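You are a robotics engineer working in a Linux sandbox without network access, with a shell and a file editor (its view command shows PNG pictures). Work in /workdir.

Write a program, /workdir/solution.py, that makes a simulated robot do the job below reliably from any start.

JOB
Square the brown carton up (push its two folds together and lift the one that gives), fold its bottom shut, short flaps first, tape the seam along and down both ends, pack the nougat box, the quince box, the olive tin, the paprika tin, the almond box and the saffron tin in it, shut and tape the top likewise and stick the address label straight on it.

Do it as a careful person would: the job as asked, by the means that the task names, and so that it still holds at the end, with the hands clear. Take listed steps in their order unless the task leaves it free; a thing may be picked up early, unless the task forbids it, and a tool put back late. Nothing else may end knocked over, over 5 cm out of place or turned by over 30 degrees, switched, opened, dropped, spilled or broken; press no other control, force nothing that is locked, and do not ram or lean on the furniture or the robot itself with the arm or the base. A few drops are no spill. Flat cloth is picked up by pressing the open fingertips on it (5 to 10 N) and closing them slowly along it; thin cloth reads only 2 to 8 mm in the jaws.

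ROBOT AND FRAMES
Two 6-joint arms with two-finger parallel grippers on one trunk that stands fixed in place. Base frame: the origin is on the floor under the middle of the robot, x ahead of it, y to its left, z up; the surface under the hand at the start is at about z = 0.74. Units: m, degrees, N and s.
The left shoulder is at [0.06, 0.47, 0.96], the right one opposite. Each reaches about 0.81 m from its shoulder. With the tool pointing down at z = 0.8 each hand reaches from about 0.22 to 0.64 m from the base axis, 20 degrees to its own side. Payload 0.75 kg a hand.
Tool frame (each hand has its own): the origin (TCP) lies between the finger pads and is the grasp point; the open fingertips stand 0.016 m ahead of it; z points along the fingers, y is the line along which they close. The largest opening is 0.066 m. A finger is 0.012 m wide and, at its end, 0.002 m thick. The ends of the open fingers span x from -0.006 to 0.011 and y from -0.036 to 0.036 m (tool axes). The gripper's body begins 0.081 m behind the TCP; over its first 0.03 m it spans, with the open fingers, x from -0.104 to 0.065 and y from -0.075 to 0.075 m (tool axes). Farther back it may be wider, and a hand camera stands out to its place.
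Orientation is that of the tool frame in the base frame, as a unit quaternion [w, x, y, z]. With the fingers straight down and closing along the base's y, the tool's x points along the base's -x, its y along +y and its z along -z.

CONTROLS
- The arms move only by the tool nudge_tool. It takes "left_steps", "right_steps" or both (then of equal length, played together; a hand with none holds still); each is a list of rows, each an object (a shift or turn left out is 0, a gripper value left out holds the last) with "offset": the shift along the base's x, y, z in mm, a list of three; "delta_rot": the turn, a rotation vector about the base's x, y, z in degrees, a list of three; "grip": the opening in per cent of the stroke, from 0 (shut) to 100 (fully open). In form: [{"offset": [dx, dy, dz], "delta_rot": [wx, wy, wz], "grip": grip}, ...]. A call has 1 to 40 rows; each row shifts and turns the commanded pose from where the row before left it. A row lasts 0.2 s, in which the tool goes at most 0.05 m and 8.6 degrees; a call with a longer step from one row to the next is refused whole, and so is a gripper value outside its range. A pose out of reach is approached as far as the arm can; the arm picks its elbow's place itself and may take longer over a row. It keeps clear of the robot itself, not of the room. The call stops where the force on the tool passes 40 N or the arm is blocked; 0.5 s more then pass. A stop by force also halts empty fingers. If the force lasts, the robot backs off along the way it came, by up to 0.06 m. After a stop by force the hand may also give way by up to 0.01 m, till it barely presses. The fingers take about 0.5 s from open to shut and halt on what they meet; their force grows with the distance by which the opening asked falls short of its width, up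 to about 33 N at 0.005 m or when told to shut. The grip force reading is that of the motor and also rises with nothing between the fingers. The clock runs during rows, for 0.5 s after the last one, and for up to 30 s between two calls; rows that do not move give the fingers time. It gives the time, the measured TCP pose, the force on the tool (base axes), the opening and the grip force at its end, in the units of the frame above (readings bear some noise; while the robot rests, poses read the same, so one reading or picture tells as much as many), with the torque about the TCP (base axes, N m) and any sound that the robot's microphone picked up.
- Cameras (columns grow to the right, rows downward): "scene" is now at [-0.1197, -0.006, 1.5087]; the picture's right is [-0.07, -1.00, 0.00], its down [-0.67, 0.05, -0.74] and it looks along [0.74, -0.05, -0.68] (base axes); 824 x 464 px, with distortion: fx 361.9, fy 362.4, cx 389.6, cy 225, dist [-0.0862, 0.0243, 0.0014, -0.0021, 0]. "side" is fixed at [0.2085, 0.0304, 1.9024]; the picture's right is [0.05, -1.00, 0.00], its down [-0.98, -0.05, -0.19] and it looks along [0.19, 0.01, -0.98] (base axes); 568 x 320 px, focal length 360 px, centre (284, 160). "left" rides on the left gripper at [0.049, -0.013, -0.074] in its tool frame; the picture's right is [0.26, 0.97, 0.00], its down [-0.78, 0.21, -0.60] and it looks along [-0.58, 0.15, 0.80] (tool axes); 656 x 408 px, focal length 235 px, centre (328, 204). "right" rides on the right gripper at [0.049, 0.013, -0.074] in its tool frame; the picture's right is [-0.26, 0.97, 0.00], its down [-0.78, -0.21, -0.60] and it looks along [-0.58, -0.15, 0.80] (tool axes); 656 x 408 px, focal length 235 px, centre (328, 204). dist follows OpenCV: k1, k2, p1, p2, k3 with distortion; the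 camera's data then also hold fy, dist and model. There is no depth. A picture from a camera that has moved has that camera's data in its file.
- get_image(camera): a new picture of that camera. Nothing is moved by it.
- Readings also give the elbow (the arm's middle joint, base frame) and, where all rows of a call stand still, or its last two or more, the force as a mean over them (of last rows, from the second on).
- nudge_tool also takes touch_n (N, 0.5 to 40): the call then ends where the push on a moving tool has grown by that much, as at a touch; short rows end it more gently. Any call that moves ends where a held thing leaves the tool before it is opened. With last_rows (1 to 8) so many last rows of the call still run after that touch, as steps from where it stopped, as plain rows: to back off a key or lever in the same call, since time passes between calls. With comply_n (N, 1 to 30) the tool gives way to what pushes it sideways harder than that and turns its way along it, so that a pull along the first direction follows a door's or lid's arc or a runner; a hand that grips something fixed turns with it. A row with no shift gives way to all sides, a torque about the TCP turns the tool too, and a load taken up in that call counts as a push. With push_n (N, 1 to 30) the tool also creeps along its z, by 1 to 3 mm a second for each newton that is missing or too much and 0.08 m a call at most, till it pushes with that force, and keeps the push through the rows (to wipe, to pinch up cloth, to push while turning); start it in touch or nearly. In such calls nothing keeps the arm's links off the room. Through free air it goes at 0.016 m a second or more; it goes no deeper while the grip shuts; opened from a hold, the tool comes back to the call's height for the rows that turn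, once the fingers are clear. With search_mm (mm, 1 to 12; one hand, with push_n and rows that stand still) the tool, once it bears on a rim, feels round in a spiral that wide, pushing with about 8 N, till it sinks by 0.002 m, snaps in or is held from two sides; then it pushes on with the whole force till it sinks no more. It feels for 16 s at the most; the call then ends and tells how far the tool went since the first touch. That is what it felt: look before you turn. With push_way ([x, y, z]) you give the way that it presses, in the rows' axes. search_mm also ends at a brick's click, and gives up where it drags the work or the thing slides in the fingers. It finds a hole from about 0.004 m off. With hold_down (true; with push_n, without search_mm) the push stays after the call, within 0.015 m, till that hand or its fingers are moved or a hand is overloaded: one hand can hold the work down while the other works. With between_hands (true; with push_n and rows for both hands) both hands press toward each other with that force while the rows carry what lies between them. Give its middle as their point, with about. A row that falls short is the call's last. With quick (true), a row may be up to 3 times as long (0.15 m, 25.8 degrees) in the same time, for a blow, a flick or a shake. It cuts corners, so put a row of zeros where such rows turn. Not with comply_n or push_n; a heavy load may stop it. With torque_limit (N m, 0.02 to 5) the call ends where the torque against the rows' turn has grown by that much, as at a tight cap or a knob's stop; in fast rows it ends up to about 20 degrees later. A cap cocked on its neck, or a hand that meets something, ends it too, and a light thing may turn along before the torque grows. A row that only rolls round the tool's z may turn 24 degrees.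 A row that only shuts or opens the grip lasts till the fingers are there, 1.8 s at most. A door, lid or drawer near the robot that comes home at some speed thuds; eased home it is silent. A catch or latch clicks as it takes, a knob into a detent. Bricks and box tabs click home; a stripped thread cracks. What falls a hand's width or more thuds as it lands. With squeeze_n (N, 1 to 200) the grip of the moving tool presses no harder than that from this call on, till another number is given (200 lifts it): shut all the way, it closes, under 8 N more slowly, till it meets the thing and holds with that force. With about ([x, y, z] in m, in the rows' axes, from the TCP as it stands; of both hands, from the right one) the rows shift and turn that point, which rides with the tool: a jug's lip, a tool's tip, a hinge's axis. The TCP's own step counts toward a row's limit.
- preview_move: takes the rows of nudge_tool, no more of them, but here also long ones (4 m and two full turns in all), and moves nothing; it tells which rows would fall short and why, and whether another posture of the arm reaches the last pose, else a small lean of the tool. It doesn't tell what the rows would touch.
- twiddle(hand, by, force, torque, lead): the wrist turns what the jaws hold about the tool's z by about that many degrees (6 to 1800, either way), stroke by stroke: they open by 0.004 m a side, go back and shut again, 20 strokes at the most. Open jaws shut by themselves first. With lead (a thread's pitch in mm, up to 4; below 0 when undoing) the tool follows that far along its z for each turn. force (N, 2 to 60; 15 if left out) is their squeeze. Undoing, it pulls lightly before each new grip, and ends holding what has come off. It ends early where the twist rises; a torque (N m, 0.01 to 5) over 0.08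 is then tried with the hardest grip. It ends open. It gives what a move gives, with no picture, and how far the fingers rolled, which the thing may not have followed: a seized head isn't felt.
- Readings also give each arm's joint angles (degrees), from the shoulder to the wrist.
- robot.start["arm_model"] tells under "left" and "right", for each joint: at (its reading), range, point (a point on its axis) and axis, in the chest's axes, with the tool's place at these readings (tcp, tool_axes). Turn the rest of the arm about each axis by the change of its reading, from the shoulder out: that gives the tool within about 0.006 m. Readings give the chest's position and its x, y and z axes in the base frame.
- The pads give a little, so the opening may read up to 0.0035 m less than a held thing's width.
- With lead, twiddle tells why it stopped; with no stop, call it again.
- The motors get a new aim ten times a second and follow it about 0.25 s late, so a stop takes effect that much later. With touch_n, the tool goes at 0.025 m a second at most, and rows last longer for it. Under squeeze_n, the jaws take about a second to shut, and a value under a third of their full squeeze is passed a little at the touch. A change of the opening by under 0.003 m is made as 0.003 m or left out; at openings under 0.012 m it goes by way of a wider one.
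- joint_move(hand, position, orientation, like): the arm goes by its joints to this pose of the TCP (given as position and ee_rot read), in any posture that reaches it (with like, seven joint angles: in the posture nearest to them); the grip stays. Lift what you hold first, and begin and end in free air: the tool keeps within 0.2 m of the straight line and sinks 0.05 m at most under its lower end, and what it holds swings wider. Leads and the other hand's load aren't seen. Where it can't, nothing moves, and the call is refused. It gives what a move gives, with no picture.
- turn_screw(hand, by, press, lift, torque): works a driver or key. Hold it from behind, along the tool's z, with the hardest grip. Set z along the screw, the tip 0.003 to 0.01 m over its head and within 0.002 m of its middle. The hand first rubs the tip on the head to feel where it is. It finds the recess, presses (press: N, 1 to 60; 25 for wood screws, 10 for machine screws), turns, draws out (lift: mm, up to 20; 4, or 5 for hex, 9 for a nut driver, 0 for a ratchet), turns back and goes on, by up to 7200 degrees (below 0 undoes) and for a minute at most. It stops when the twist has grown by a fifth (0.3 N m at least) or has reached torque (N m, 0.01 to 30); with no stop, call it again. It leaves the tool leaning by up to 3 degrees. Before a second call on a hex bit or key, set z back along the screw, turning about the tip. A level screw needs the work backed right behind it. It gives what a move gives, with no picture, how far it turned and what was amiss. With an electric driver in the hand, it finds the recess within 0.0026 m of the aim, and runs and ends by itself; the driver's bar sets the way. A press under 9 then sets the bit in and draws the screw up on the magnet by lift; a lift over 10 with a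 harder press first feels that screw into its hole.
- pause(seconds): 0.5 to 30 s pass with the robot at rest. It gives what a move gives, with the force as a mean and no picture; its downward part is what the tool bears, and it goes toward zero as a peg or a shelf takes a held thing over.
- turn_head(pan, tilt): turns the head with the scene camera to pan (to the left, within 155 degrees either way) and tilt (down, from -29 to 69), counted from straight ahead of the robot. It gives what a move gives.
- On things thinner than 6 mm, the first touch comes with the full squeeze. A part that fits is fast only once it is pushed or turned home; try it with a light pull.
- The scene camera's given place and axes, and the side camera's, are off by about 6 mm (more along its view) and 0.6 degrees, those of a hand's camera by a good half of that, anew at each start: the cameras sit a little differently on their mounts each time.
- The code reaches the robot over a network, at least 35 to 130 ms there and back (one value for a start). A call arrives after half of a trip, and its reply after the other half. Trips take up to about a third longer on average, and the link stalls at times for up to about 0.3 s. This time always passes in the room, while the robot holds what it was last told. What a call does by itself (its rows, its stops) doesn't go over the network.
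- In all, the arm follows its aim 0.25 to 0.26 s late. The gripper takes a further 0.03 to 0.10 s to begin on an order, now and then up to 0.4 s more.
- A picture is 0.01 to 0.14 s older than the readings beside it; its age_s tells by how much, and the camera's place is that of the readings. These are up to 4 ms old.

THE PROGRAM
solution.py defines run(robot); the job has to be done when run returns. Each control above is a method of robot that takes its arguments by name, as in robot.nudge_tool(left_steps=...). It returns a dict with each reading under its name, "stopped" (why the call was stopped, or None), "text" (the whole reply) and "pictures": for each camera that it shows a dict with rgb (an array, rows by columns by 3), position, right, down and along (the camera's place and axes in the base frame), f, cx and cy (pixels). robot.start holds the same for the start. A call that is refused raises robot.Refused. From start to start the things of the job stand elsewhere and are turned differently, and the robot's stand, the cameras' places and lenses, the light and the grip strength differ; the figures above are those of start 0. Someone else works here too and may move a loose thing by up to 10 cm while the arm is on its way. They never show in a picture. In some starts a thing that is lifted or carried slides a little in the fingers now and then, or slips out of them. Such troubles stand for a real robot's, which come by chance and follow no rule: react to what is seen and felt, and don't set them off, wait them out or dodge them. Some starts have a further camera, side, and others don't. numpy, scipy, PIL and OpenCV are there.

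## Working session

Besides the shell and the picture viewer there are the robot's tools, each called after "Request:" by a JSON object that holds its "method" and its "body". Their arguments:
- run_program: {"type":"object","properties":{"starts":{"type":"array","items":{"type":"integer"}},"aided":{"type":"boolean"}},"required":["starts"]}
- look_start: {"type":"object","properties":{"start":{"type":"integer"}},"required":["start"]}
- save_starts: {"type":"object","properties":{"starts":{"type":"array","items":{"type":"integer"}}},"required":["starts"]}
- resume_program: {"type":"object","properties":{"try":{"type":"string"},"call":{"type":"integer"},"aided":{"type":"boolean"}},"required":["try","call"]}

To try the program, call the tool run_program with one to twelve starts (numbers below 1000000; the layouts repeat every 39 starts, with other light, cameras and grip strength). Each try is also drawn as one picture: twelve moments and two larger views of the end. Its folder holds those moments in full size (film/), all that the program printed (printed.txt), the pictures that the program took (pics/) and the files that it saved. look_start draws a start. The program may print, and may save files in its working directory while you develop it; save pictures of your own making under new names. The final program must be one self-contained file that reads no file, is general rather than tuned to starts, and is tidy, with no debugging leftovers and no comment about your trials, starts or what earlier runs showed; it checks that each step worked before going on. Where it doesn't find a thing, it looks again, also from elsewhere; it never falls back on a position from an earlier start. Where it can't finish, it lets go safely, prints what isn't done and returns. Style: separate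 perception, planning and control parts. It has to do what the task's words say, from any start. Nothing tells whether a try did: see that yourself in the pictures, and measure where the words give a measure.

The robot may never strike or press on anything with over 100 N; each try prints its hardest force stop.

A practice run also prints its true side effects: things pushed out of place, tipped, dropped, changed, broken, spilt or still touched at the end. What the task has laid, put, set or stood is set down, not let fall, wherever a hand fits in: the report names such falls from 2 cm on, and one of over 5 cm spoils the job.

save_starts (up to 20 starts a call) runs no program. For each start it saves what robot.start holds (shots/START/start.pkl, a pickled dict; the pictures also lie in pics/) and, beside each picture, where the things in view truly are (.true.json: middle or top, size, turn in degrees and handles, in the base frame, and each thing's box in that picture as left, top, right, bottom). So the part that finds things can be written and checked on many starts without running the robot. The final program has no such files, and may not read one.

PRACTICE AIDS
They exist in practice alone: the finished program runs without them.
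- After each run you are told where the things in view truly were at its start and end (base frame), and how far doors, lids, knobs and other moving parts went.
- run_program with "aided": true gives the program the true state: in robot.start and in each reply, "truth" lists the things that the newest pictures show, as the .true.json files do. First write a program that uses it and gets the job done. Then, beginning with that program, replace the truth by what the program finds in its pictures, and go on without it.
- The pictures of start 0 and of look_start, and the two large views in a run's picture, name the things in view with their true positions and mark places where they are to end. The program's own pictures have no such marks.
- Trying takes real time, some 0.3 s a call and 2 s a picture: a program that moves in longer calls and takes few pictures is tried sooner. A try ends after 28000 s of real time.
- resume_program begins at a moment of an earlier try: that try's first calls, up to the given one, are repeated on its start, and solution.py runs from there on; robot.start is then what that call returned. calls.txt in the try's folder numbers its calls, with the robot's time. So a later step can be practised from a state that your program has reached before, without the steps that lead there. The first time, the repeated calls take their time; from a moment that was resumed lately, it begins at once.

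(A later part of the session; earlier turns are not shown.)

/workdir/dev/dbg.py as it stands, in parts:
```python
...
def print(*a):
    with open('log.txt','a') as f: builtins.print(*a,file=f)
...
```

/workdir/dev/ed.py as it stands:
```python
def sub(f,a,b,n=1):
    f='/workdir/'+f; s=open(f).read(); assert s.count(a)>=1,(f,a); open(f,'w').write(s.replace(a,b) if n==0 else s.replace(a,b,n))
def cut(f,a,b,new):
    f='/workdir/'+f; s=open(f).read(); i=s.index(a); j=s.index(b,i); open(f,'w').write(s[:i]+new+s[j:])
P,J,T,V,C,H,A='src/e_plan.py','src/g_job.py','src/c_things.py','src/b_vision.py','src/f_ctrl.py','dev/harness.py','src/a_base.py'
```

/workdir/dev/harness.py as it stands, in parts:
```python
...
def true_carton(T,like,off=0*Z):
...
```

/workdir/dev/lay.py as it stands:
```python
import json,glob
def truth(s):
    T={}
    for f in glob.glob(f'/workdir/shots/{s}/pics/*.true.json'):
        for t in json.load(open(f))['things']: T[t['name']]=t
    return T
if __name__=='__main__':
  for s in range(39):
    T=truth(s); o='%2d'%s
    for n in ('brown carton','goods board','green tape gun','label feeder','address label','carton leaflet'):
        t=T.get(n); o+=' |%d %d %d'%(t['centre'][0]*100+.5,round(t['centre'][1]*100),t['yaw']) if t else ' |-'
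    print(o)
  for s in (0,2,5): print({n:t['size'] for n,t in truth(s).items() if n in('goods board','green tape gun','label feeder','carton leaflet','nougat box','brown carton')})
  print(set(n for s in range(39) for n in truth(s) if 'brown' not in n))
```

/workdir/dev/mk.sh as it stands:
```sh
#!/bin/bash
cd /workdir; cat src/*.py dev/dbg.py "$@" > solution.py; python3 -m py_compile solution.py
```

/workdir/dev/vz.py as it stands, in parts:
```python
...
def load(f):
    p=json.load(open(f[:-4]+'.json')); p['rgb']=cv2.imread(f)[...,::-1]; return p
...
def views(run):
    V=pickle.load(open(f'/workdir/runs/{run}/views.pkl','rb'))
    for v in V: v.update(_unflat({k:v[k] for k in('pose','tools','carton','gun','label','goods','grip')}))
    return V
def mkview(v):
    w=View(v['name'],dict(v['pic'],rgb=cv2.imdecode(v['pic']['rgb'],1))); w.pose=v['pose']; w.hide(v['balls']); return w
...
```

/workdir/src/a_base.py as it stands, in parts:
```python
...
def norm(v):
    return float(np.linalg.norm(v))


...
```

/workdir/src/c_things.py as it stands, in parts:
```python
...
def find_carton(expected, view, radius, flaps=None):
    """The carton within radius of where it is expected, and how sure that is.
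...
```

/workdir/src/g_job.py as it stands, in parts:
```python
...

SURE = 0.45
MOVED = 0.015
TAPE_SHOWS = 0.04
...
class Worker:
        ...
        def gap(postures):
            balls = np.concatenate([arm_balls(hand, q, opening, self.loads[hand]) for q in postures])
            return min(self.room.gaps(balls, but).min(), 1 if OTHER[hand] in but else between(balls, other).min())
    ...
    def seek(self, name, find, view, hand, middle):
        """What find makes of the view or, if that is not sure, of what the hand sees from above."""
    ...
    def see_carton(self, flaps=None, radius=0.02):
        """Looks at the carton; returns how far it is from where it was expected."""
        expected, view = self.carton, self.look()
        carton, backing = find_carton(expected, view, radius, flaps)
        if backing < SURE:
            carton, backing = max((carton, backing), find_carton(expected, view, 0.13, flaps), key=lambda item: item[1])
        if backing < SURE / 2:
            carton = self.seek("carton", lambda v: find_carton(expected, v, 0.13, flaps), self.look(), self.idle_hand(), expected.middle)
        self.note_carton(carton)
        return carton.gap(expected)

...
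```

```bash
cd /workdir && cat dev/harness.py && cat dev/vz.py && cat mk.sh && ls runs | tail -40 && df -h /workdir | tail -1
```

```text
# ---------------------------------------------------------------- development harness
import builtins, pickle, time, glob, copy, traceback, sys, os
np.set_printoptions(precision=1, suppress=True, linewidth=200)
def log(*a):
    with open('log.txt','a') as f: builtins.print(*a,file=f)
def mm(v): return (np.asarray(v)*1000).round().astype(int).tolist()
def _panels(th,fl):
    e=vec(cosd(th),0,sind(th)); n=vec(-sind(th),0,cosd(th)); A=vec(-.105,0,.0035); B=vec(.105,0,.0035)
    W={'front':((A+B)/2-Z*.002,Z,.049),'back':((A+B)/2+e*.14+Z*.002,-Z,.049),'left':(A+e*.07+n*.002,-n,.045),'right':(B+e*.07-n*.002,n,.045)}; o={}
    for k,(c,inw,h) in W.items():
        o['brown carton' if k=='front' else f'brown carton {k} wall']=c
        for s,nm in ((-1,'bottom'),(1,'top')):
            nm=f'brown carton {k} {nm} flap'; a=fl.get(nm,0); o[nm]=c+s*Y*h+.035*(s*Y*cosd(a)+inw*sind(a))
    return o
_TH=[0]
def true_carton(T,like,off=0*Z):
    fl={n:t['now'] for n,t in T.items() if 'flap' in n}
    ths=[t['now'] if 'back' not in n else 180-t['now'] for n,t in T.items() if n.endswith('wall')]; th=_TH[0]=ths[0] if ths else _TH[0] or (180-like.corner if like.stance==UPRIGHT else like.corner); P=_panels(th,fl)
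    ns=[n for n in P if n in T]
    if len(ns)<3 and like.stance==UPRIGHT and 'brown carton' in T and 'brown carton inside' in T and abs(T['brown carton']['centre'][2]-.79)<.004:
        f=vec(*T['brown carton']['centre']); d=unit((T['brown carton inside']['top']-f)*(1,1,0)); y=T['brown carton']['yaw']; w=cross(Z,heading(y)); y+=180*(w@d<0)
        c=Carton(*(f+cross(Z,heading(y))*.072+off)[:2],y,180-th if ths else like.corner,UPRIGHT,[fl.get(f'brown carton {k} top flap',np.nan) for k in ('right','back','left','front')]).facing(like.yaw)
        c.seen=~np.isnan(c.flaps); c.flaps=np.where(c.seen,c.flaps,like.flaps); c.odd=False; return c
    if len(ns)<3: return None
    A=np.array([P[n] for n in ns]); B=np.array([T[n]['centre'] for n in ns]); R=Rotation.align_vectors(B-B.mean(0),A-A.mean(0))[0].as_matrix(); K=Pose(B.mean(0)-R@A.mean(0),R)
    m=K@(vec(0,0,.0035)+.07*vec(cosd(th),0,sind(th)))+off; yaw=atan2d(R[1,0],R[0,0])
    if abs(R[2,1])<.7: c=Carton(*m[:2],like.yaw+wrap(yaw-like.yaw),th,LYING,like.flaps*0); c.odd=abs(R[2,2])<.99; return c
    up=R[2,1]>0; end='top' if up else 'bottom'; order=('right','front','left','back') if up else ('right','back','left','front')
    c=Carton(*m[:2],yaw,180-th if up else th,UPRIGHT if up else ON_FLAPS,[fl.get(f'brown carton {k} {end} flap',np.nan) for k in order]).facing(like.yaw)
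    c.seen=~np.isnan(c.flaps); c.flaps=np.where(c.seen,c.flaps,like.flaps); c.odd=abs(R[2,1])<.995 or abs(m[2]-c.middle[2])>.004; return c
def true_gun(t,off=0*Z):
    from scipy.optimize import least_squares
    c=np.array(t['centre'])+off; d=np.array(t['handles'][0])+off-c; way=unit(d*(1,1,0)); p=atan2d(d[2],norm(d[:2]))+10.7
    nose,up=-way*cosd(p)-Z*sind(p),Z*cosd(p)-way*sind(p); R0=np.column_stack([nose,up,cross(nose,up)]) if t['tilt']>45 else rot_z(t['yaw'])
    def f(w):
        R=from_rotvec(w)@R0; return np.r_[(R@vec(-.093,-.0175,0)-d)/.0006,(np.degrees(np.arccos(np.clip(R[2,2],-1,1)))-t['tilt'])/.3,wrap(atan2d(R[1,0],R[0,0])-t['yaw'])/.3]
    R=from_rotvec(least_squares(f,np.zeros(3)+.01).x)@R0; return Pose(c-R@GUN_CENTRE,R)
def gs(g,c): d=g.p-c.top; return 'al %d sd %d up %d p %.0f roll %.0f yaw %.0f'%(*mm([-d@c.u,d@c.w,d[2]]),atan2d(-g.R[2,0],g.R[2,1]),np.degrees(np.arcsin(g.R[2,2])),np.degrees(np.arcsin(-g.R[:,2]@c.u)))
def grip_error(g,tool): e=(tool@GUN_GRIP.inverse()).inverse()@g; return 'shift %s turn %s'%(mm(e@GUN_GRIP.p-GUN_GRIP.p),to_rotvec(e.R).round())
def cs(c): return '%s %s y%.0f c%.1f %s'%(c.stance[:2],mm(c.middle[:2]),c.yaw,c.corner,c.flaps.round().astype(int).tolist() if c.stance!=LYING else '')+(' ODD' if getattr(c,'odd',0) else '')
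def _flat(o):
    if isinstance(o,(Pose,Box,Carton,Arm,Room,Eyes)): return ('@',type(o).__name__,_flat(o.__dict__))
    if isinstance(o,dict): return {k:_flat(v) for k,v in o.items()}
    if isinstance(o,list): return [_flat(v) for v in o]
    return copy.deepcopy(o)
def _unflat(o):
    if isinstance(o,tuple) and o and isinstance(o[0],str) and o[0]=='@': x=object.__new__(globals()[o[1]]); x.__dict__.update(_unflat(o[2])); return x
    if isinstance(o,dict): return {k:_unflat(v) for k,v in o.items()}
    if isinstance(o,list): return [_unflat(v) for v in o]
    return o
class Spy:
    def __init__(s,robot): s.r=robot; s.start=robot.start; s.Refused=robot.Refused; s.T={}; s.n=0; s.t=robot.start.get('time_s',0)
    def __getattr__(s,name):
        def call(**k):
            r=getattr(s.r,name)(**k); s.n+=1; s.t=r.get('time_s',s.t); s.last=r
            if name=='get_image': s.T={t['name']:t for t in r.get('truth') or []}
            odd=[k[:60] for k in r if 'reach' in k]
            if r.get('stopped') or odd or r.get('sound'): log('  !%d t%d'%(s.n,s.t),sys._getframe(1).f_code.co_name,(r.get('stopped') or '')[:75],*odd,r.get('sound') or '',r.get('left_ft_force'),r.get('right_ft_force'))
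            return r
        return call
class DevJob(Job):
    def __init__(s,robot):
        if 'left_position' not in robot.start: robot.start=robot.pause(seconds=.5)
        spy=Spy(robot); s.V=[]; s.snaps={}; s.off=0*Z; s.done=0
        if RESUME:
            C=[(_unflat(pickle.load(open(f'/workdir/runs/{r}/snaps.pkl','rb'))[n]),n) for r,n in (RESUME if isinstance(RESUME,list) else [RESUME])]; s.robot=spy; s.body=Body(spy)
            snap,spy.n=min(C,key=lambda c:abs(c[0].get('t',0)-spy.t)*.1*('t' in c[0])+sum(norm(c[0]['arms'][h].q-s.body.arms[h].q) for h in HANDS)); s.taken=dict.fromkeys(HANDS); s.piles=dict(EMPTY); s.__dict__.update(snap); s.room.gun_home=snap.get('gun_home') or s.room.gun_home; s.gun_found=snap.get('gun_found') or s.room.gun_home
            s.body.arms=s.arms; s.body.left,s.body.right=s.arms['left'],s.arms['right']; s.body.take(robot.start)
        else: Job.__init__(s,spy)
    def snap(s,name):
        s.t=s.robot.t
        s.snaps[s.robot.n]=_flat({k:v for k,v in s.__dict__.items() if k not in('robot','body','V','W','snaps','overview','taken')}); log('== %s call %d t%d'%(name,s.robot.n,s.robot.t))
    def look(s,name='scene',hiding=HANDS):
        v=Job.look(s,name,hiding); s.seen=s.robot.T; s.W=getattr(s,'W',[])[-3:]+[v]
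        s.V.append(dict(name=name,n=s.robot.n,by=[sys._getframe(i).f_code.co_name for i in range(1,5)],pic=dict(v.picture,rgb=cv2.imencode('.png',v.picture['rgb'])[1]),T=s.robot.T,off=s.off,
            **_flat(dict(pose=v.pose,balls=np.concatenate([s.balls(h) for h in hiding]),tools={h:a.pose for h,a in s.arms.items()},carton=s.carton,gun=s.gun,label=s.label,goods=s.goods,grip=getattr(s,'grip',None)))))
        return v
    def say(s,*hs): log('  t%d'%s.robot.t,sys._getframe(2).f_code.co_name,*[f"{h[0]}:{mm(s.arms[h].pose.p)} sh{mm(s.arms[h].shortfall)} F{s.arms[h].force.round().astype(int).tolist()} w{s.arms[h].opening*1000:.1f}" for h in hs])
    def work(s,strokes,*a,**k):
        ok=Job.work(s,strokes,*a,**k)
        if getattr(s,'P',None) is not None: s.P.append(' '.join('%d/%d'%tuple(mm([(t-s.carton.middle)@s.carton.u,t[2]-TABLE])) for t in (s.arms[h].pose@vec(BACK_EDGE,0,TIP) for h in HANDS))+';')
        if getattr(s,'K',None) is not None: s.K.append('%.1f/%d'%(s.body.right.overload,1000*s.body.right.shortfall@s.carton.w))
        if VERBOSE>3: s.look(); c=true_carton(s.seen,s.carton,s.off); log('  now',s.robot.n,c and cs(c))
        if VERBOSE>2: s.say(*strokes)
        return ok
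    def hold(s,t):
        Job.hold(s,t)
        if VERBOSE>1: s.say(*HANDS); s.look(); c=true_carton(s.seen,s.carton,s.off); log('  held',c and cs(c))
    def pop_open(s,h):
        s.P=[]; r=Job.pop_open(s,h)
        if r: c=true_carton(s.seen,s.carton,s.off); log("  POP FAILED",h,r,cs(s.carton),'->',c and cs(c),*s.P)
        s.P=None; return r
    def overbend(s,t):
        if getattr(s,'P',None): c=true_carton(s.seen,s.carton,s.off); log("  POP",c and round(c.corner),*s.P[:-1])
        s.P=None; Job.overbend(s,t)
    def find_the_rest(s,view):
        t=[t for t in (true_carton(v['T'],s.carton) for v in s.V[-8:]) if t]; t=t and t[-1]
        if t: s.off=(s.carton.middle-t.middle)*(1,1,0); log('flat',cs(s.carton),'true',cs(t),'zero',s.eyes.zero('left'),s.eyes.zero('right'))
        Job.find_the_rest(s,view)
    def judge(s,old,what):
        t=true_carton(s.seen,s.carton.with_flaps(dict(enumerate(old.flaps))),s.off) if s.seen else None; c=s.carton
        if t is None: log('  %s %d ?'%(what,s.robot.n),cs(c)); return None
        bad=norm(t.middle-c.middle)>.005 or abs(t.yaw-c.yaw)>3 or abs(t.corner-c.corner)>3.5 or np.abs(t.flaps-c.flaps).max()>12
        if bad or VERBOSE or t.odd or norm(t.middle-old.middle)>.012: log('  %s %d'%(what,s.robot.n),cs(t),*(['!!VISION',cs(c)] if bad else ['d',mm((c.middle-t.middle)[:2]),'%.1f %.1f'%(c.yaw-t.yaw,c.corner-t.corner)]))
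        if bad and TRUTH: s.note_carton(t); return norm(t.middle-old.middle)
    def see_carton(s,*a,**k):
        old=s.carton; t0=time.process_time()
        try: r=Job.see_carton(s,*a,**k)
        except Failure:
            if not (TRUTH and s.seen): raise
            log('  !!LOST'); r=0
        s.V[-1]['args']=(a,k); r2=s.judge(old,sys._getframe(1).f_code.co_name)
        return r if r2 is None else r2
    def see_gun_in_hand(s,*a):
        try: Job.see_gun_in_hand(s,*a)
        finally:
            t=s.seen.get('green tape gun'); arm=s.arms['right']; g=arm.pose@s.grip.inverse(); t=t and true_gun(t,s.off)
            if VERBOSE>1 or t and norm(t.p-g.p)>.008 or sys.exc_info()[0]: log('   gun %d'%s.robot.n,gs(g,s.carton),'| true',t and gs(t,s.carton),t and grip_error(t,arm.pose),'w%.1f'%(arm.opening*1000),sys.exc_info()[1] or '')
    def roll(s,leg,lead=0,**k):
        Job.roll(s,leg,lead,**k)
        if leg=='onto the far end': s.L.append('%.0f:%.1f'%(lead*1000,(s.t6-s.arms['right'].twist)/(cross((s.arms['right'].pose@s.grip.inverse()).p-s.arms['right'].pose.p,-s.carton.u)@s.arms['right'].pose.R[:,2])))
        if leg=="up the far end": log('   far',*s.L,'w%.1f'%(s.arms['right'].opening*1000))
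        if VERBOSE>1 and lead: log('   ',leg,'lead %.1f t6 %.2f'%(lead*1000,s.arms['right'].twist),gs(s.arms['right'].pose@s.grip.inverse(),s.carton))
        if VERBOSE>2 and lead:
            s.look(); t=s.seen.get('green tape gun'); c=true_carton(s.seen,s.carton,s.off); log('      true',t and gs(true_gun(t,s.off),c or s.carton),c and cs(c))
    def press_on(s,*a):
        if VERBOSE>1: log('    free t6 %.2f'%s.arms['right'].twist)
        s.L=[]; s.t6=s.arms['right'].twist
        return Job.press_on(s,*a)
    def keep_abreast(s,strokes):
        s.K=[]; r=Job.keep_abreast(s,strokes); log('   abreast',s.robot.n,list(strokes)[-1][0]*(len(strokes)==1),*s.K,'z',*[mm(s.arms[h].shortfall[2]) for h in HANDS]); s.K=None; return r
    def span_long_flaps(s):
        r=Job.span_long_flaps(s); m=s.arms['left'].pose.p-spanning(s.carton)[-1][0].p; t=true_carton(s.seen,s.carton,s.off)
        log('   span',r,mm([m@s.carton.w,m[2]]),t and 'c%.1f %d %d'%(t.corner,*t.flaps[[1,3]])); return r
    def lift_gun_off(s): log('   lift off',s.robot.n,sys.exc_info()[1]); Job.lift_gun_off(s)
    def is_taped(s):
        n=len(s.V); r=Job.is_taped(s); c=s.carton; W=s.W[-(len(s.V)-n):]
        if not r or VERBOSE: log('  taped',r,'lid %.2f near %.2f'%(tape_on_lid(c,W[0]),tape_on_end(c,W[0],NEAR)),'far %.2f'%tape_on_end(c,W[1],FAR) if len(W)>1 else '')
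        return r
    def find_dropped(s,n):
        r=Job.find_dropped(s,n); t=s.seen.get(n); b=s.goods[n]
        log('  dropped',s.robot.n,n,r,mm(2*b.half),mm(b.pose.p),'true',t and (mm(t['centre']+s.off),t['tilt'])); return r
    def see_which(s,*a): r=Job.see_which(s,*a); s.judge(a[0],'which'); return r
    def see_lying_carton(s): old=s.carton; Job.see_lying_carton(s); s.judge(old,'lying')
    def check(s,name,centre,yaw,period):
        t=getattr(s,'seen',{}).get(name)
        if not t: return None
        d=centre-t['centre']-s.off; a=wrap(yaw-t['yaw'],period); bad=norm(d[:2])>.007 or abs(a)>6
        if s.done and (bad and (norm(d[:2])>.007 or t['tilt']<45) or VERBOSE) or norm(d[:2])>.02: log('  %s %d'%(name,s.robot.n),'!!VISION' if bad else '',mm(d),round(a),'tilt',t['tilt'])
        return (np.array(t['centre'])+s.off,yaw-a) if bad and TRUTH else None
    def note_gun(s,g):
        if sys._getframe(1).f_code.co_name!='put_gun_down':
            t=s.check('green tape gun',g@GUN_CENTRE,yaw_of(g),360)
            if t: g=lying_gun((*t[0][:2],t[1]))
        Job.note_gun(s,g)
    def note_feeder(s,p):
        t=s.check('address label',p[0].pose.p,yaw_of(p[0].pose)-90,180); Job.note_feeder(s,feeder_parts((*t[0][:2],t[1]+90)) if t else p)
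    def note_goods(s,n,b):
        t=s.check(n,b.pose.p,yaw_of(b.pose),180); Job.note_goods(s,n,Box(Pose(t[0],rot_z(t[1])),b.half) if t else b)
def run(robot):
    job=DevJob(robot); t0=time.process_time()
    try:
        steps=job.steps()
        while job.done<min(len(steps),UNTIL):
            job.snap(steps[job.done][0]); steps[job.done][1](); job.done+=1
        job.snap('end')
    except Exception: log(traceback.format_exc(limit=-4).replace('^','').replace('~','')); job.let_go()
    finally:
        log('cpu %d'%(time.process_time()-t0)); pickle.dump(job.V,open('views.pkl','wb')); pickle.dump(job.snaps,open('snaps.pkl','wb'))
"""offline helpers: from vz import *"""
import sys,glob,json,pickle,time
sys.path.insert(0,'/workdir/dev')
exec(''.join(open(f).read() for f in sorted(glob.glob('/workdir/src/[a-g]*.py'))))
from lay import truth
np.set_printoptions(precision=1,suppress=True,linewidth=200)
def mm(v): return (np.asarray(v)*1000).round().astype(int).tolist()
def load(f):
    p=json.load(open(f[:-4]+'.json')); p['rgb']=cv2.imread(f)[...,::-1]; return p
def draw(view,things,box=None,k=2,size=None,reach=0,tint=None):
    im=np.uint8(np.clip(view.rgb*215*(.6+.4*view.clear[...,None]),0,255))[...,::-1]; O=[Outline(p,view) for p in things]
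    if box is None:
        uv=np.concatenate([o.uv for o in O]+[np.zeros((0,2))]); uv=uv if len(uv) else np.array([[0,0],[600,400.]]); c=(uv.min(0)+uv.max(0))/2; r=(uv.max(0)-uv.min(0))/2+8
        s=np.array(size or (2*r*k)); r=s/2*max(2*r/s); box=np.r_[c-r,c+r]
    box=np.array(box,float); k=size[0]/(box[2]-box[0]) if size else k; size=size or tuple(int(x) for x in (box[2:]-box[:2])*k)
    im=cv2.warpAffine(np.ascontiguousarray(im),np.array([[k,0,-k*box[0]],[0,k,-k*box[1]]]),size,flags=cv2.INTER_CUBIC)
    for o in O:
        for u,r in zip(o.uv,o.rim): cv2.circle(im,tuple(((u-box[:2])*k).round().astype(int).tolist()),1,(255,0,255) if r else (255,255,0),-1)
    return im
def montage(ims,cols,out='/workdir/tmp/a.png',names=()):
    for im,n in zip(ims,names): cv2.putText(im,str(n),(3,14),0,.5,(0,0,255),1)
    ims=ims+[ims[0]*0]*(-len(ims)%cols); cv2.imwrite(out,np.vstack([np.hstack(ims[i:i+cols]) for i in range(0,len(ims),cols)]))
def shot(s,cam):
    st=pickle.load(open(f'/workdir/shots/{s}/start.pkl','rb')); v=View(cam,st['pictures'][cam])
    v.hide(np.concatenate([arm_balls(h,np.delete(st[h+'_joint angles'],2),.066) for h in HANDS])); return v
def survey(run):
    V,T,ml,mr=pickle.load(open(f'/workdir/runs/{run}/views.pkl','rb')); s=int(run.split('start')[1])
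    E=Eyes(pickle.load(open(f'/workdir/shots/{s%39}/start.pkl','rb'))); E.mounts={'left':Pose(**ml),'right':Pose(**mr)}
    for v in V: v['pic']['rgb']=cv2.imdecode(v['pic']['rgb'],1)
    def mk(i): v=V[i]; return E.view(v['name'],v['pic'],v['q'],np.concatenate([arm_balls(h,v['q'][h]+E.zero(h),.066) for h in HANDS]))
    return E,V,T,mk
RUNS=['071_start%d'%s for s in (17,3,35,2,14)]
def free_sizes():
    i0=Outline.__init__
    def init(s,parts,*a,**k): i0(s,parts,*a,**k); s.h0=np.array([p.half for p in parts])+1e-9
    def misses(s,parts,pose=None):
        A,P,H=[np.array(x) for x in zip(*[(p.pose.R,p.pose.p,p.half+1e-9) for p in parts])]
        return ((s.view.project(P[s.index]+np.einsum("nij,nj->ni",A[s.index],s.local*(H/s.h0)[s.index]),pose)-s.uv)*s.normal).sum(1)-s.offset
    Outline.__init__,Outline.misses=init,misses
def rooms():
    o={}
    for s,(th,n,g) in pickle.load(open('/workdir/tmp/rooms.pkl','rb')).items():
        r=Room(); r.things|={k:[Box(Pose(p,R),h) if t=='Box' else Cylinder(Pose(p,R),h[0],h[2]) for t,p,R,h in P] for k,P in th.items() if k not in('table','platform')}; r.gun_home=Pose(**g); o[s]=(r,Carton(*n,LYING),Pose(**g))
    return o
exec(open('/workdir/dev/harness.py').read().split('class Spy')[0].replace("def log(","def _log("))
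def views(run):
    V=pickle.load(open(f'/workdir/runs/{run}/views.pkl','rb'))
    for v in V: v.update(_unflat({k:v[k] for k in('pose','tools','carton','gun','label','goods','grip')}))
    return V
def mkview(v):
    w=View(v['name'],dict(v['pic'],rgb=cv2.imdecode(v['pic']['rgb'],1))); w.pose=v['pose']; w.hide(v['balls']); return w
def snap(run,n): return _unflat(pickle.load(open(f'/workdir/runs/{run}/snaps.pkl','rb'))[n])
#!/bin/bash
# mk.sh "UNTIL=..;RESUME=('run',call);TRUTH=..;VERBOSE=.."
cd /workdir; (cat src/*.py dev/harness.py; echo "UNTIL=99;RESUME=None;TRUTH=1;VERBOSE=1"; echo "$1") > solution.py; python3 -m pyflakes solution.py 2>/dev/null | grep -v "imported but\|redefinition" ; python3 -c "compile(open('solution.py').read(),'s','exec')"
107_start137
107_start152
107_start158
107_start161
107_start170
107_start237
108_start119
108_start125
108_start132
108_start134
108_start135
108_start136
108_start161
108_start170
109_start152
109_start158
109_start161
109_start166
109_start167
109_start168
109_start170
109_start171
109_start173
109_start174
109_start175
109_start177
110_start170
111_start170
112_start152
112_start161
112_start170
112_start171
112_start172
112_start178
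112_start179
112_start180
112_start181
112_start183
112_start184
112_start185
/dev/vda        252G   12G   70G  15% /
```

```bash
cd /workdir && cat > tmp/s1.py <<'EOF'
from vz import *
import sys
out=[]
for run in sys.argv[2:]:
    V=views(run)
    for v in V:
        if 'args' not in v or v['name']!='scene' or not v['T']: continue
        a,k=v['args']; flaps=a[0] if a else k.get('flaps'); radius=a[1] if len(a)>1 else k.get('radius',.02)
        e=v['carton']; w=mkview(v)
        t=true_carton(v['T'],e,v['off'])
        if t is None: continue
        c,b=find_carton(e,w,radius,flaps); R=[(c,b)]
        if b<.8: R+=[find_carton(e,w,.004,flaps),find_carton(e,w,.13,flaps)]
        out.append((run,v['n'],v['by'][2],round(1000*t.gap(e)),[(round(1000*norm((t.middle-c.middle)[:2])),round(b,2)) for c,b in R]))
pickle.dump(out,open(sys.argv[1],'wb'))
EOF
export PYTHONPATH=dev:tmp:$PYTHONPATH OMP_NUM_THREADS=1
(timeout 560 python3 tmp/s1.py tmp/s1a.pkl 112_start{152,161,170,171,172,178} & timeout 560 python3 tmp/s1.py tmp/s1b.pkl 112_start{179,180,181,183,184,185} & wait)
python3 - <<'EOF'
import pickle,numpy as np
o=pickle.load(open('/workdir/tmp/s1a.pkl','rb'))+pickle.load(open('/workdir/tmp/s1b.pkl','rb'))
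print(len(o),np.percentile([r[4][0][1] for r in o],[1,5,10,25,50]))
for r in o:
    if len(r[4])>1 and (max(x[0] for x in r[4])>4 or r[4][0][1]<.55): print(*r)
EOF
```

```text
456 [0.401 0.76  0.81  0.88  0.94 ]
112_start172 196 shut_long_flaps 12 [(7, np.float64(0.72)), (7, np.float64(0.73)), (7, np.float64(0.72))]
112_start172 198 line_up 11 [(6, np.float64(0.73)), (6, np.float64(0.73)), (6, np.float64(0.73))]
112_start172 512 line_up 5 [(27, np.float64(0.33)), (3, np.float64(0.73)), (30, np.float64(0.32))]
112_start172 515 line_up 27 [(27, np.float64(0.37)), (25, np.float64(0.45)), (27, np.float64(0.37))]
112_start172 531 line_up 5 [(28, np.float64(0.38)), (3, np.float64(0.75)), (29, np.float64(0.39))]
112_start172 534 line_up 33 [(30, np.float64(0.41)), (26, np.float64(0.43)), (30, np.float64(0.41))]
112_start172 550 line_up 5 [(28, np.float64(0.35)), (2, np.float64(0.72)), (29, np.float64(0.32))]
112_start172 553 line_up 29 [(30, np.float64(0.39)), (28, np.float64(0.45)), (30, np.float64(0.39))]
```

```bash
cd /workdir && export PYTHONPATH=dev:tmp:$PYTHONPATH && python3 - <<'EOF'
from ed import *
sub(J,'''        if backing < SURE:
            carton, backing = max((carton, backing), find_carton(expected, view, 0.13, flaps), key=lambda item: item[1])
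        if backing < SURE / 2:
            carton = self.seek("carton"''','''        if backing < PLAIN:
            carton, backing = max((carton, backing), *(find_carton(expected, view, other, flaps) for other in (0.004, 0.13)),
                                  key=lambda item: item[1])
        if backing < SURE / 2:
            carton = self.seek("carton"''')
sub(J,"SURE = 0.45\n","SURE, PLAIN = 0.45, 0.7\n")
EOF
cat src/f_ctrl.py
```

```text
# ======================================================================================
# Control: soft arms with friction, aimed so that they come to rest where wanted
# ======================================================================================

FRICTION_BAND = vec(0.27, 0.28, 0.33, 0.17, 0.17, 0.39)
COMPLIANCE = vec(0.8, 0.26, 0.27, 1.0, 0.45, 3.0)  # degrees per N m
ROWS_PER_CALL = 40
WRIST_BEND = 12
NO_PUSH = np.zeros(6)


class Arm:
    """What is known of one arm: its readings, their zero errors, and what it was last told."""

    def __init__(self, hand, reply):
        self.hand = hand
        self.zero = np.zeros(6)
        self.read(reply)
        self.resync()

    def read(self, reply):
        h = self.hand
        coarse = np.delete(np.array(reply[h + "_joint angles"], float), 2)
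        fine = inverse(h, told_tool(h, reply), coarse)
        self.q = fine if fine is not None and np.abs(fine - coarse).max() < 0.15 else coarse
        self.force = np.array(reply[h + "_ft_force"], float)
        self.torque = np.array(reply[h + "_ft_torque"], float)
        self.opening = reply[h + "_gripper_width"]

    def resync(self):
        """Takes the arm's present place for the one that is wanted."""
        self.wanted = self.q.copy()
        self.way = np.zeros(6)
        self.aim = self.q - self.sag(self.q)
        self.push, self.extra = NO_PUSH, np.zeros(6)
        self.doubt = 1.0

    @property
    def pose(self):
        return forward(self.hand, self.q + self.zero)

    @property
    def goal(self):
        return forward(self.hand, self.wanted + self.zero)

    @property
    def shortfall(self):
        return self.goal.p - self.pose.p

    @property
    def twist(self):
        """The torque about the tool's z, which has little friction in it."""
        return self.torque @ self.pose.R[:, 2]

    @property
    def blocked(self):
        """Whether the tool feels more than friction explains."""
        return norm(self.force + self.push[:3]) > 11

    @property
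    def overload(self):
        """How many times harder than foreseen the tool pushes, going by how far the arm lags."""
        give = self.give(self.wanted, self.push)[:3]
        return 1 + (self.wanted - self.q)[:3] @ give / (give @ give + 0.05)

    def sag(self, q):
        """How far the arm's weight bends each joint."""
        tool, elbow, wrist, axes = arm_chain(self.hand, q)
        middle = wrist + 0.1 * tool.R[:, 2]
        shoulder = SHOULDER[self.hand]

        def lever(joint, origin, point):
            return cross(axes[joint], point - origin)[2]

        return -vec(0, 1.9 * lever(1, shoulder, elbow) + 1.7 * lever(1, shoulder, middle),
                    2.0 * lever(2, elbow, middle), 5.3 * lever(3, wrist, middle), 3.0 * lever(4, wrist, middle), 0)

    def give(self, q, push):
        """How far each joint yields while the tool exerts this force and torque."""
        tool, elbow, wrist, axes = arm_chain(self.hand, q)
        origins = (SHOULDER[self.hand], SHOULDER[self.hand], elbow, wrist, wrist, wrist)
        return COMPLIANCE * [axis @ (cross(tool.p - o, push[:3]) + push[3:]) for axis, o in zip(axes, origins)]

    def joints_along(self, poses):
        path, q = [], self.wanted + self.zero
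        for pose in poses:
            q = inverse(self.hand, pose, q)
            if joint_margin(q) < -2:
                raise Failure(f"the {self.hand} arm does not reach {pose.p.round(3)}")
            path.append(q - self.zero)
        return path

    def row_to(self, q):
        """The row that brings the joints to q, ahead of them by their friction, sag and load."""
        q = np.clip(q, JOINT_RANGE[:, 0] + 1, JOINT_RANGE[:, 1] - 1)
        sag = self.sag(q)
        self.way = np.clip(self.way + (q - self.wanted) / 0.1, -1, 1)
        aim = q - sag + self.way * (FRICTION_BAND + 0.45 * np.abs(sag)) + self.give(q, self.push) + self.extra
        aim = np.clip(aim, JOINT_RANGE[:, 0] - 1, JOINT_RANGE[:, 1] + 1)
        old, new = forward(self.hand, self.aim), forward(self.hand, aim)
        self.wanted, self.aim = q, aim
        return {"offset": ((new.p - old.p) * 1000).tolist(), "delta_rot": to_rotvec(new.R @ old.R.T).tolist()}

    def learn(self, gain):
        """In free air, what is left between wanted and read tells where the aim truly is."""
        if self.blocked:
            return
        self.aim = self.aim + max(gain, self.doubt) * np.clip(self.q - self.wanted, -3, 3)
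        self.doubt *= 0.5


class Body:
    """Moves both arms through true poses."""

    def __init__(self, robot):
        self.robot = robot
        self.arms = {h: Arm(h, robot.start) for h in HANDS}
        self.left, self.right = self.arms["left"], self.arms["right"]
        self.reply = robot.start

    def take(self, reply):
        self.reply = reply
        for arm in self.arms.values():
            arm.read(reply)
        return reply

    def send(self, rows, **options):
        """Plays rows; False if a force or an obstacle stopped them."""
        count = len(next(iter(rows.values())))
        for first in range(0, count, ROWS_PER_CALL):
            steps = {h + "_steps": r[first:first + ROWS_PER_CALL] for h, r in rows.items()}
            reply = self.take(self.robot.nudge_tool(**steps, **options))
            if reply["stopped"]:
                break
        return self.followed(reply, rows)

    def move(self, paths, push=None, step=0.032, turn=6.0, **options):
        """paths: for each hand a pose or a list of poses, passed in step with the other hand's.

        push: for each hand what the tool is to exert there (likewise one or a list); else it stays.
        """
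        def listed(item):
            return item if isinstance(item, list) else [item]

        stops = {h: listed(p) for h, p in paths.items()}
        pushes = {h: [np.r_[f, 0, 0, 0][:6] for f in listed((push or {}).get(h, self.arms[h].push))] for h in paths}
        last = {h: (self.arms[h].goal, self.arms[h].push) for h in paths}
        poses, loads = {h: [] for h in paths}, {h: [] for h in paths}
        for i in range(max(map(len, [*stops.values(), *pushes.values()]))):
            ahead = {h: (stops[h][min(i, len(stops[h]) - 1)], pushes[h][min(i, len(pushes[h]) - 1)]) for h in paths}
            gaps = np.array([(*last[h][0].gap(ahead[h][0]), norm(ahead[h][1] - last[h][1])) for h in paths])
            count = max(1, int(np.ceil((gaps / (step, turn, 4.0)).max() - 1e-6)))
            for h, part in itertools.product(paths, np.arange(1, count + 1) / count):
                poses[h].append(last[h][0].towards(ahead[h][0], part))
                loads[h].append(last[h][1] + (ahead[h][1] - last[h][1]) * part)
            last = ahead
        return self.play({h: self.arms[h].joints_along(poses[h]) for h in paths}, loads, **options)

    def play(self, joints, loads=None, grip=None, free=True, rest=0, **options):
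        """free: the move ends in free air, so that what contact added to the aim is dropped."""
        rows = {h: [] for h in joints}
        for h, path in joints.items():
            arm = self.arms[h]
            for i, q in enumerate(path):
                arm.push = loads[h][i] if loads else arm.push
                arm.extra = arm.extra * (1 - free / min(3 - min(i, 2), len(path) - i))
                rows[h].append(arm.row_to(q))
            rows[h] += [{} for _ in range(rest)]
        rows = within_limits(rows)
        for h, opening in (grip or {}).items():
            rows[h][0]["grip"] = float(np.clip(opening / 0.066 * 100, 0, 100))
        done = self.send(rows, **options)
        if done and free:
            for h in joints:
                self.arms[h].learn(0.35)
        return done

    def insist(self, *hands, gain=1.0, limit=2.0):
        """Against something springy: leads the aim further by what the joints still lack."""
        for h in hands:
            arm = self.arms[h]
            arm.extra = arm.extra + gain * np.clip(arm.wanted - arm.q, -limit, limit)
        return self.play({h: [self.arms[h].wanted] for h in hands}, free=False)

    def travel(self, routes, **options):
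        """Goes by the joints through a list of true joint angles for each hand."""
        paths = {}
        for h, stops in routes.items():
            arm, paths[h] = self.arms[h], []
            start = arm.wanted
            for end in np.array(stops) - arm.zero:
                if start[4] * end[4] < 0:
                    middle = start + (end - start) * np.clip(start[4] / (start[4] - end[4]), 0.3, 0.7)
                    middle[4] = np.sign(start[4]) * WRIST_BEND
                    if not (self.play({h: paths[h] + joint_path(h, start, middle)}) and self.bend_over(h)):
                        return False
                    start, paths[h] = arm.wanted, []
                start, paths[h] = end, paths[h] + joint_path(h, start, end)
        count = max(map(len, paths.values()))
        return self.play({h: path + path[-1:] * (count - len(path)) for h, path in paths.items()}, **options)

    def bend_over(self, hand):
        """Bends the wrist through straight to its other side, which rows cannot be trusted to do."""
        arm = self.arms[hand]
        arm.row_to(arm.wanted * vec(1, 1, 1, 1, -1, 1))
        aim = forward(hand, arm.aim)
        try:
            reply = self.robot.joint_move(hand=hand, position=aim.p.tolist(), like=np.insert(arm.aim, 2, 0).tolist(),
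                                          orientation=np.roll(Rotation.from_matrix(aim.R).as_quat(), 1).tolist())
        except self.robot.Refused:
            arm.resync()
            return False
        return self.followed(self.take(reply), [hand])

    def followed(self, reply, hands):
        """Whether the arms did as told; if not, they go on from where they are."""
        astray = any(abs(self.arms[h].q[3] - self.arms[h].wanted[3]) > 60 for h in hands)
        if not (astray or reply["stopped"] or any("out of reach" in key for key in reply)):
            return True
        for h, arm in self.arms.items():
            arm.doubt = 1.0
            if h in hands:
                arm.resync()
            elif norm(arm.force) < norm(arm.force + arm.push[:3]) - 3:  # the stop has taken this hand's push away too
                arm.aim = arm.q.copy()
                self.play({h: [arm.wanted]}, free=False)
        return False

    def settle(self, *hands, tolerance=0.0012, tries=3):
        """Takes out what friction has left of the last move."""
        for _ in range(tries):
            rows = {}
            for h in hands:
                arm = self.arms[h]
                if norm(arm.shortfall) > tolerance and not arm.blocked:
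                    miss = arm.wanted - arm.q
                    arm.way = np.where(np.abs(miss) > 0.08, np.sign(miss), arm.way)
                    rows[h] = [arm.row_to(arm.wanted)]
            if not rows or not self.send(within_limits(rows)):
                return
            for h in rows:
                self.arms[h].learn(0.7)

    def grip(self, hand, opening, **options):
        self.send({hand: [{"grip": float(np.clip(opening / 0.066 * 100, 0, 100))}]}, **options)
        return self.arms[hand].opening


def within_limits(rows):
    """Splits rows that are longer than the robot allows."""
    out = {h: [] for h in rows}
    for together in zip(*rows.values()):
        size = max(max(norm(r.get("offset", 0)) / 49, norm(r.get("delta_rot", 0)) / 8.4) for r in together)
        parts = max(1, int(np.ceil(size)))
        for h, row in zip(rows, together):
            out[h] += [{key: [x / parts for x in value] for key, value in row.items()} for _ in range(parts)]
    return out
```

```bash
cd /workdir && grep -n "^def \|^class \|^[A-Z_]* *[=,]" src/e_plan.py | cut -c1-170; sed -n '/^STOWAGE/,/^def peeling/p' src/e_plan.py | head -120
```

```text
6:PARK = {h: inverse(h, Pose(SHOULDER[h] + vec(0.27, 0, 0.1), DOWN)) for h in HANDS}
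7:OTHER = {"left": "right", "right": "left"}
10:def block(low, high):
14:PLATFORM = block((-0.3, -0.7, 0), (0.168, 0.7, 0.824))
15:CLEARANCE = np.array([(0, 0.05, -0.081, 0.041), (0, -0.05, -0.081, 0.041), (-0.088, 0, -0.108, 0.038),
19:def platform_gap(tool):
24:class Room:
38:def between(balls, others):
44:def raised(hand, q, height):
52:def route(hand, start, end, gap_at):
71:def viewpoints(hand, mount, points, heights, offsets, gap_at, aside=0):
84:def shortest_tour(start, postures):
93:def wrench(force, lever=(0, 0, 0)):
98:def stop(pose, force=0 * Z):
102:def rate(hand, stroke, gap_at, flipped=False):
115:def best_stroke(hand, strokes, gap_at, near, flips=(False,), enough=12):
123:def most_like(stroke, strokes):
127:def leaning(toward, tilt):
132:def within_reach(hand, point, z):
142:def at_edge(point, R, x):
147:BACK_EDGE, TIP_MIDDLE, FRONT_EDGE = -0.006, 0.0025, 0.011
150:def part_way(carton, goal, part):
158:def dragging(carton, goal):
173:def fold_tools(carton, corner):
179:def popping(carton, higher=0):
192:def popped(flat):
197:def squeezing(carton, stops):
212:def standing_up(carton, goal):
231:def shifting(carton, goal):
242:def short_side(carton, hand):
247:def clasping(carton, goal, hand):
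262:SQUARE = 90.6  # folding the flaps takes a little off the corner's angle
265:def truing(carton, hand, beyond):
277:SHORT_CREASE, LONG_CREASE = 0.0028, 0.0058  # N m per degree
278:SHUT_ENOUGH = {ON_FLAPS: 84.5, UPRIGHT: 82}  # the long flaps jam on the edges of a short one that stands higher
279:RAISED = 55  # a splayed flap that is folded in so far stays about upright
282:def folding(carton, side, stops, axes, way=1, pressing=True):
303:def harder(strokes, times):
307:def led_in(stroke, *offsets):
312:def overfolding(carton, hand, more=0):
340:def splaying(carton, hand):
355:def closing(carton, hand, last=90):
373:def on_lid(carton, back, aside, skew, tilt):
379:def flap_arc(carton, angle):
384:def sprung_back(carton):
389:def spanning(carton):
399:def pinning(carton):
405:def turning_over(carton, goal):
429:GUN_GRIP = Pose(vec(-0.179, 0.0325, -0.004), rot_y(-42) @ DOWN)
430:GUN_WEIGHT, GUN_MIDDLE = 2.8, vec(-0.12, 0.049, 0)
431:GUN_SAG = 0.007  # how much lower it hangs than the joints tell
434:def gun_stop(gun, grip, force=0 * Z):
440:def fetching_gun(gun, grip):
447:NEAR_DEPTHS = (20, 31, 42, 53, 62)
451:TAPING = {
467:def taping(carton, grip, *legs, lead=0):
478:STOWAGE = {  # its spot, along and across the carton; where along its length it is gripped
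482:EMPTY = {spot: 2 * CARD if spot[0] else CARD for spot, _ in STOWAGE.values()}  # how high the pile on each spot is
485:def too_tall(name, box):
490:def goods_grip(name, half):
494:def goods_load(name, half):
499:def picking(name, box):
510:def tipping(box, tool, home):
522:def stowing(name, half, carton, piles):
534:def label_pinch(skew):
539:def peeling(label):
550:LABEL_ASIDE = -0.034
553:def laying(carton, side, skew=0):
566:def dabbing(carton, along):
576:def rehearse(room, hand, strokes, opening=0.03, flips=(False,), but=(), load=None):
590:def carton_room(room, carton):
597:def best_place(places, cost, margins, enough=12):
610:def sliding(room, carton, goal):
623:def squaring_margins(room, c):
633:def squaring_place(room, carton):
650:def folding_place(room, carton):
670:GUN_LOAD = np.c_[GUN_GRIP.inverse() @ GUN_BALLS[:, :3], GUN_BALLS[:, 3]]
673:def fetching_room(gun, carton):
680:def gun_gap(gun, other):
685:def gun_place(room, gun, flat):
703:def clear_of_gun(room, carton):
713:def taping_margins(room, c):
724:def turning_margins(room, c):
729:def packing_margins(room, c):
741:def stations(carton):
746:def taping_station(room, carton):
754:def packing_station(room, carton):
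STOWAGE = {  # its spot, along and across the carton; where along its length it is gripped
    "nougat box": ((0.055, -0.004), 0), "quince box": ((0, -0.028), 0.012), "olive tin": ((-0.056, 0.022), -0.012),
    "paprika tin": ((0, 0.036), -0.01), "almond box": ((0, -0.028), 0.008), "saffron tin": ((0, 0.036), -0.004),
}
EMPTY = {spot: 2 * CARD if spot[0] else CARD for spot, _ in STOWAGE.values()}  # how high the pile on each spot is


def too_tall(name, box):
    """Whether it stands on a face on which the flaps would not shut over it."""
    return 2 * box.half[2] > GOODS[name][0][2] + 0.0125


def goods_grip(name, half):
    return at_tips(vec(STOWAGE[name][1], 0, max(half[2] - 0.022, 0.008 - half[2])), frame(leaning(-X, 12), x=X))


def goods_load(name, half):
    """Balls round one of the goods in the hand."""
    return np.array([[*(goods_grip(name, half).inverse() @ (X * side * (half[0] - half[1]))), norm(half[1:])] for side in (-1, 1)])


def picking(name, box):
    """Ways to take one of the goods; the hand looks from the first stop."""
    ways = []
    for turn in (0, 180):
        tool = box.pose @ Pose(0 * Z, rot_z(turn)) @ goods_grip(name, box.half)
        tips = tool @ (Z * TIP)
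        leant = at_tips(tips, frame(within_reach("left", tips, tool.R[:, 2]), y=tool.R[:, 1]))
        ways.append((tool.gap(leant)[1], [stop(leant + Z * z) for z in (0.085, 0.034, 0, 0.03, 0.09)]))
    return [stroke for _, stroke in sorted(ways, key=lambda way: way[0])]


def tipping(box, tool, home):
    """Ways to lean a box that the tool has taken past its balance, so that it lies down at home; it is let go at stop 2."""
    grip, strokes = box.pose.inverse() @ tool, []
    for turn, side in itertools.product((0, 180, 90, 270, 45, 135, 225, 315), (1, -1)):
        R = home.pose.R @ rot_z(turn)
        edge = home.pose.p - R[:, 1] * side * box.half[2] + Z * (0.002 - home.half[2])
        down = Pose(edge, R @ rot_x(-47 * side)) @ Pose(box.half * (0, -side, 1), np.eye(3)) @ grip
        back = down - down.R[:, 2] * 0.045
        strokes.append([stop(p) for p in (down + Z * 0.08, down + Z * 0.015, down, back, back + Z * 0.06)])
    return strokes


def stowing(name, half, carton, piles):
    """Goods at the ends go in leaning, so that the hand clears the short flaps; they are let go at stop 3."""
    along, across = spot = STOWAGE[name][0]
    middle = carton.middle * (1, 1, 0) + carton.u * along + carton.w * across + Z * (TABLE + piles[spot] + half[2])
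    grip, place, tilt = goods_grip(name, half), Pose(middle, rot_z(carton.yaw + 90)), 17 * np.sign(along)
    rise = 0.004 + half[2] * (cosd(tilt) - 1) + half[1] * abs(sind(tilt))
    down = (place.turned(rot(carton.w, -tilt), place.p) + Z * rise) @ grip
    over = (place - carton.u * along * 0.9 + Z * (rise + 0.045)) @ grip
    top = over + Z * (0.96 - over.p[2]) + carton.w * max(-across, 0)
    return [stop(p) for p in (top, over, down + Z * 0.034, down, down + Z * 0.02, over + Z * 0.01, top)]


def label_pinch(skew):
    """Where fingers that come at this angle to its length hold the label: at its free end, or at a corner of that."""
    return vec(-0.034, -0.019 * np.sign(skew) * (abs(skew) > 35), 0)


def peeling(label):
```

```bash
cd /workdir && export PYTHONPATH=dev:tmp:$PYTHONPATH && ./mk.sh "UNTIL=11;RESUME=None;TRUTH=0;VERBOSE=0"
```

```text
(no output)
```

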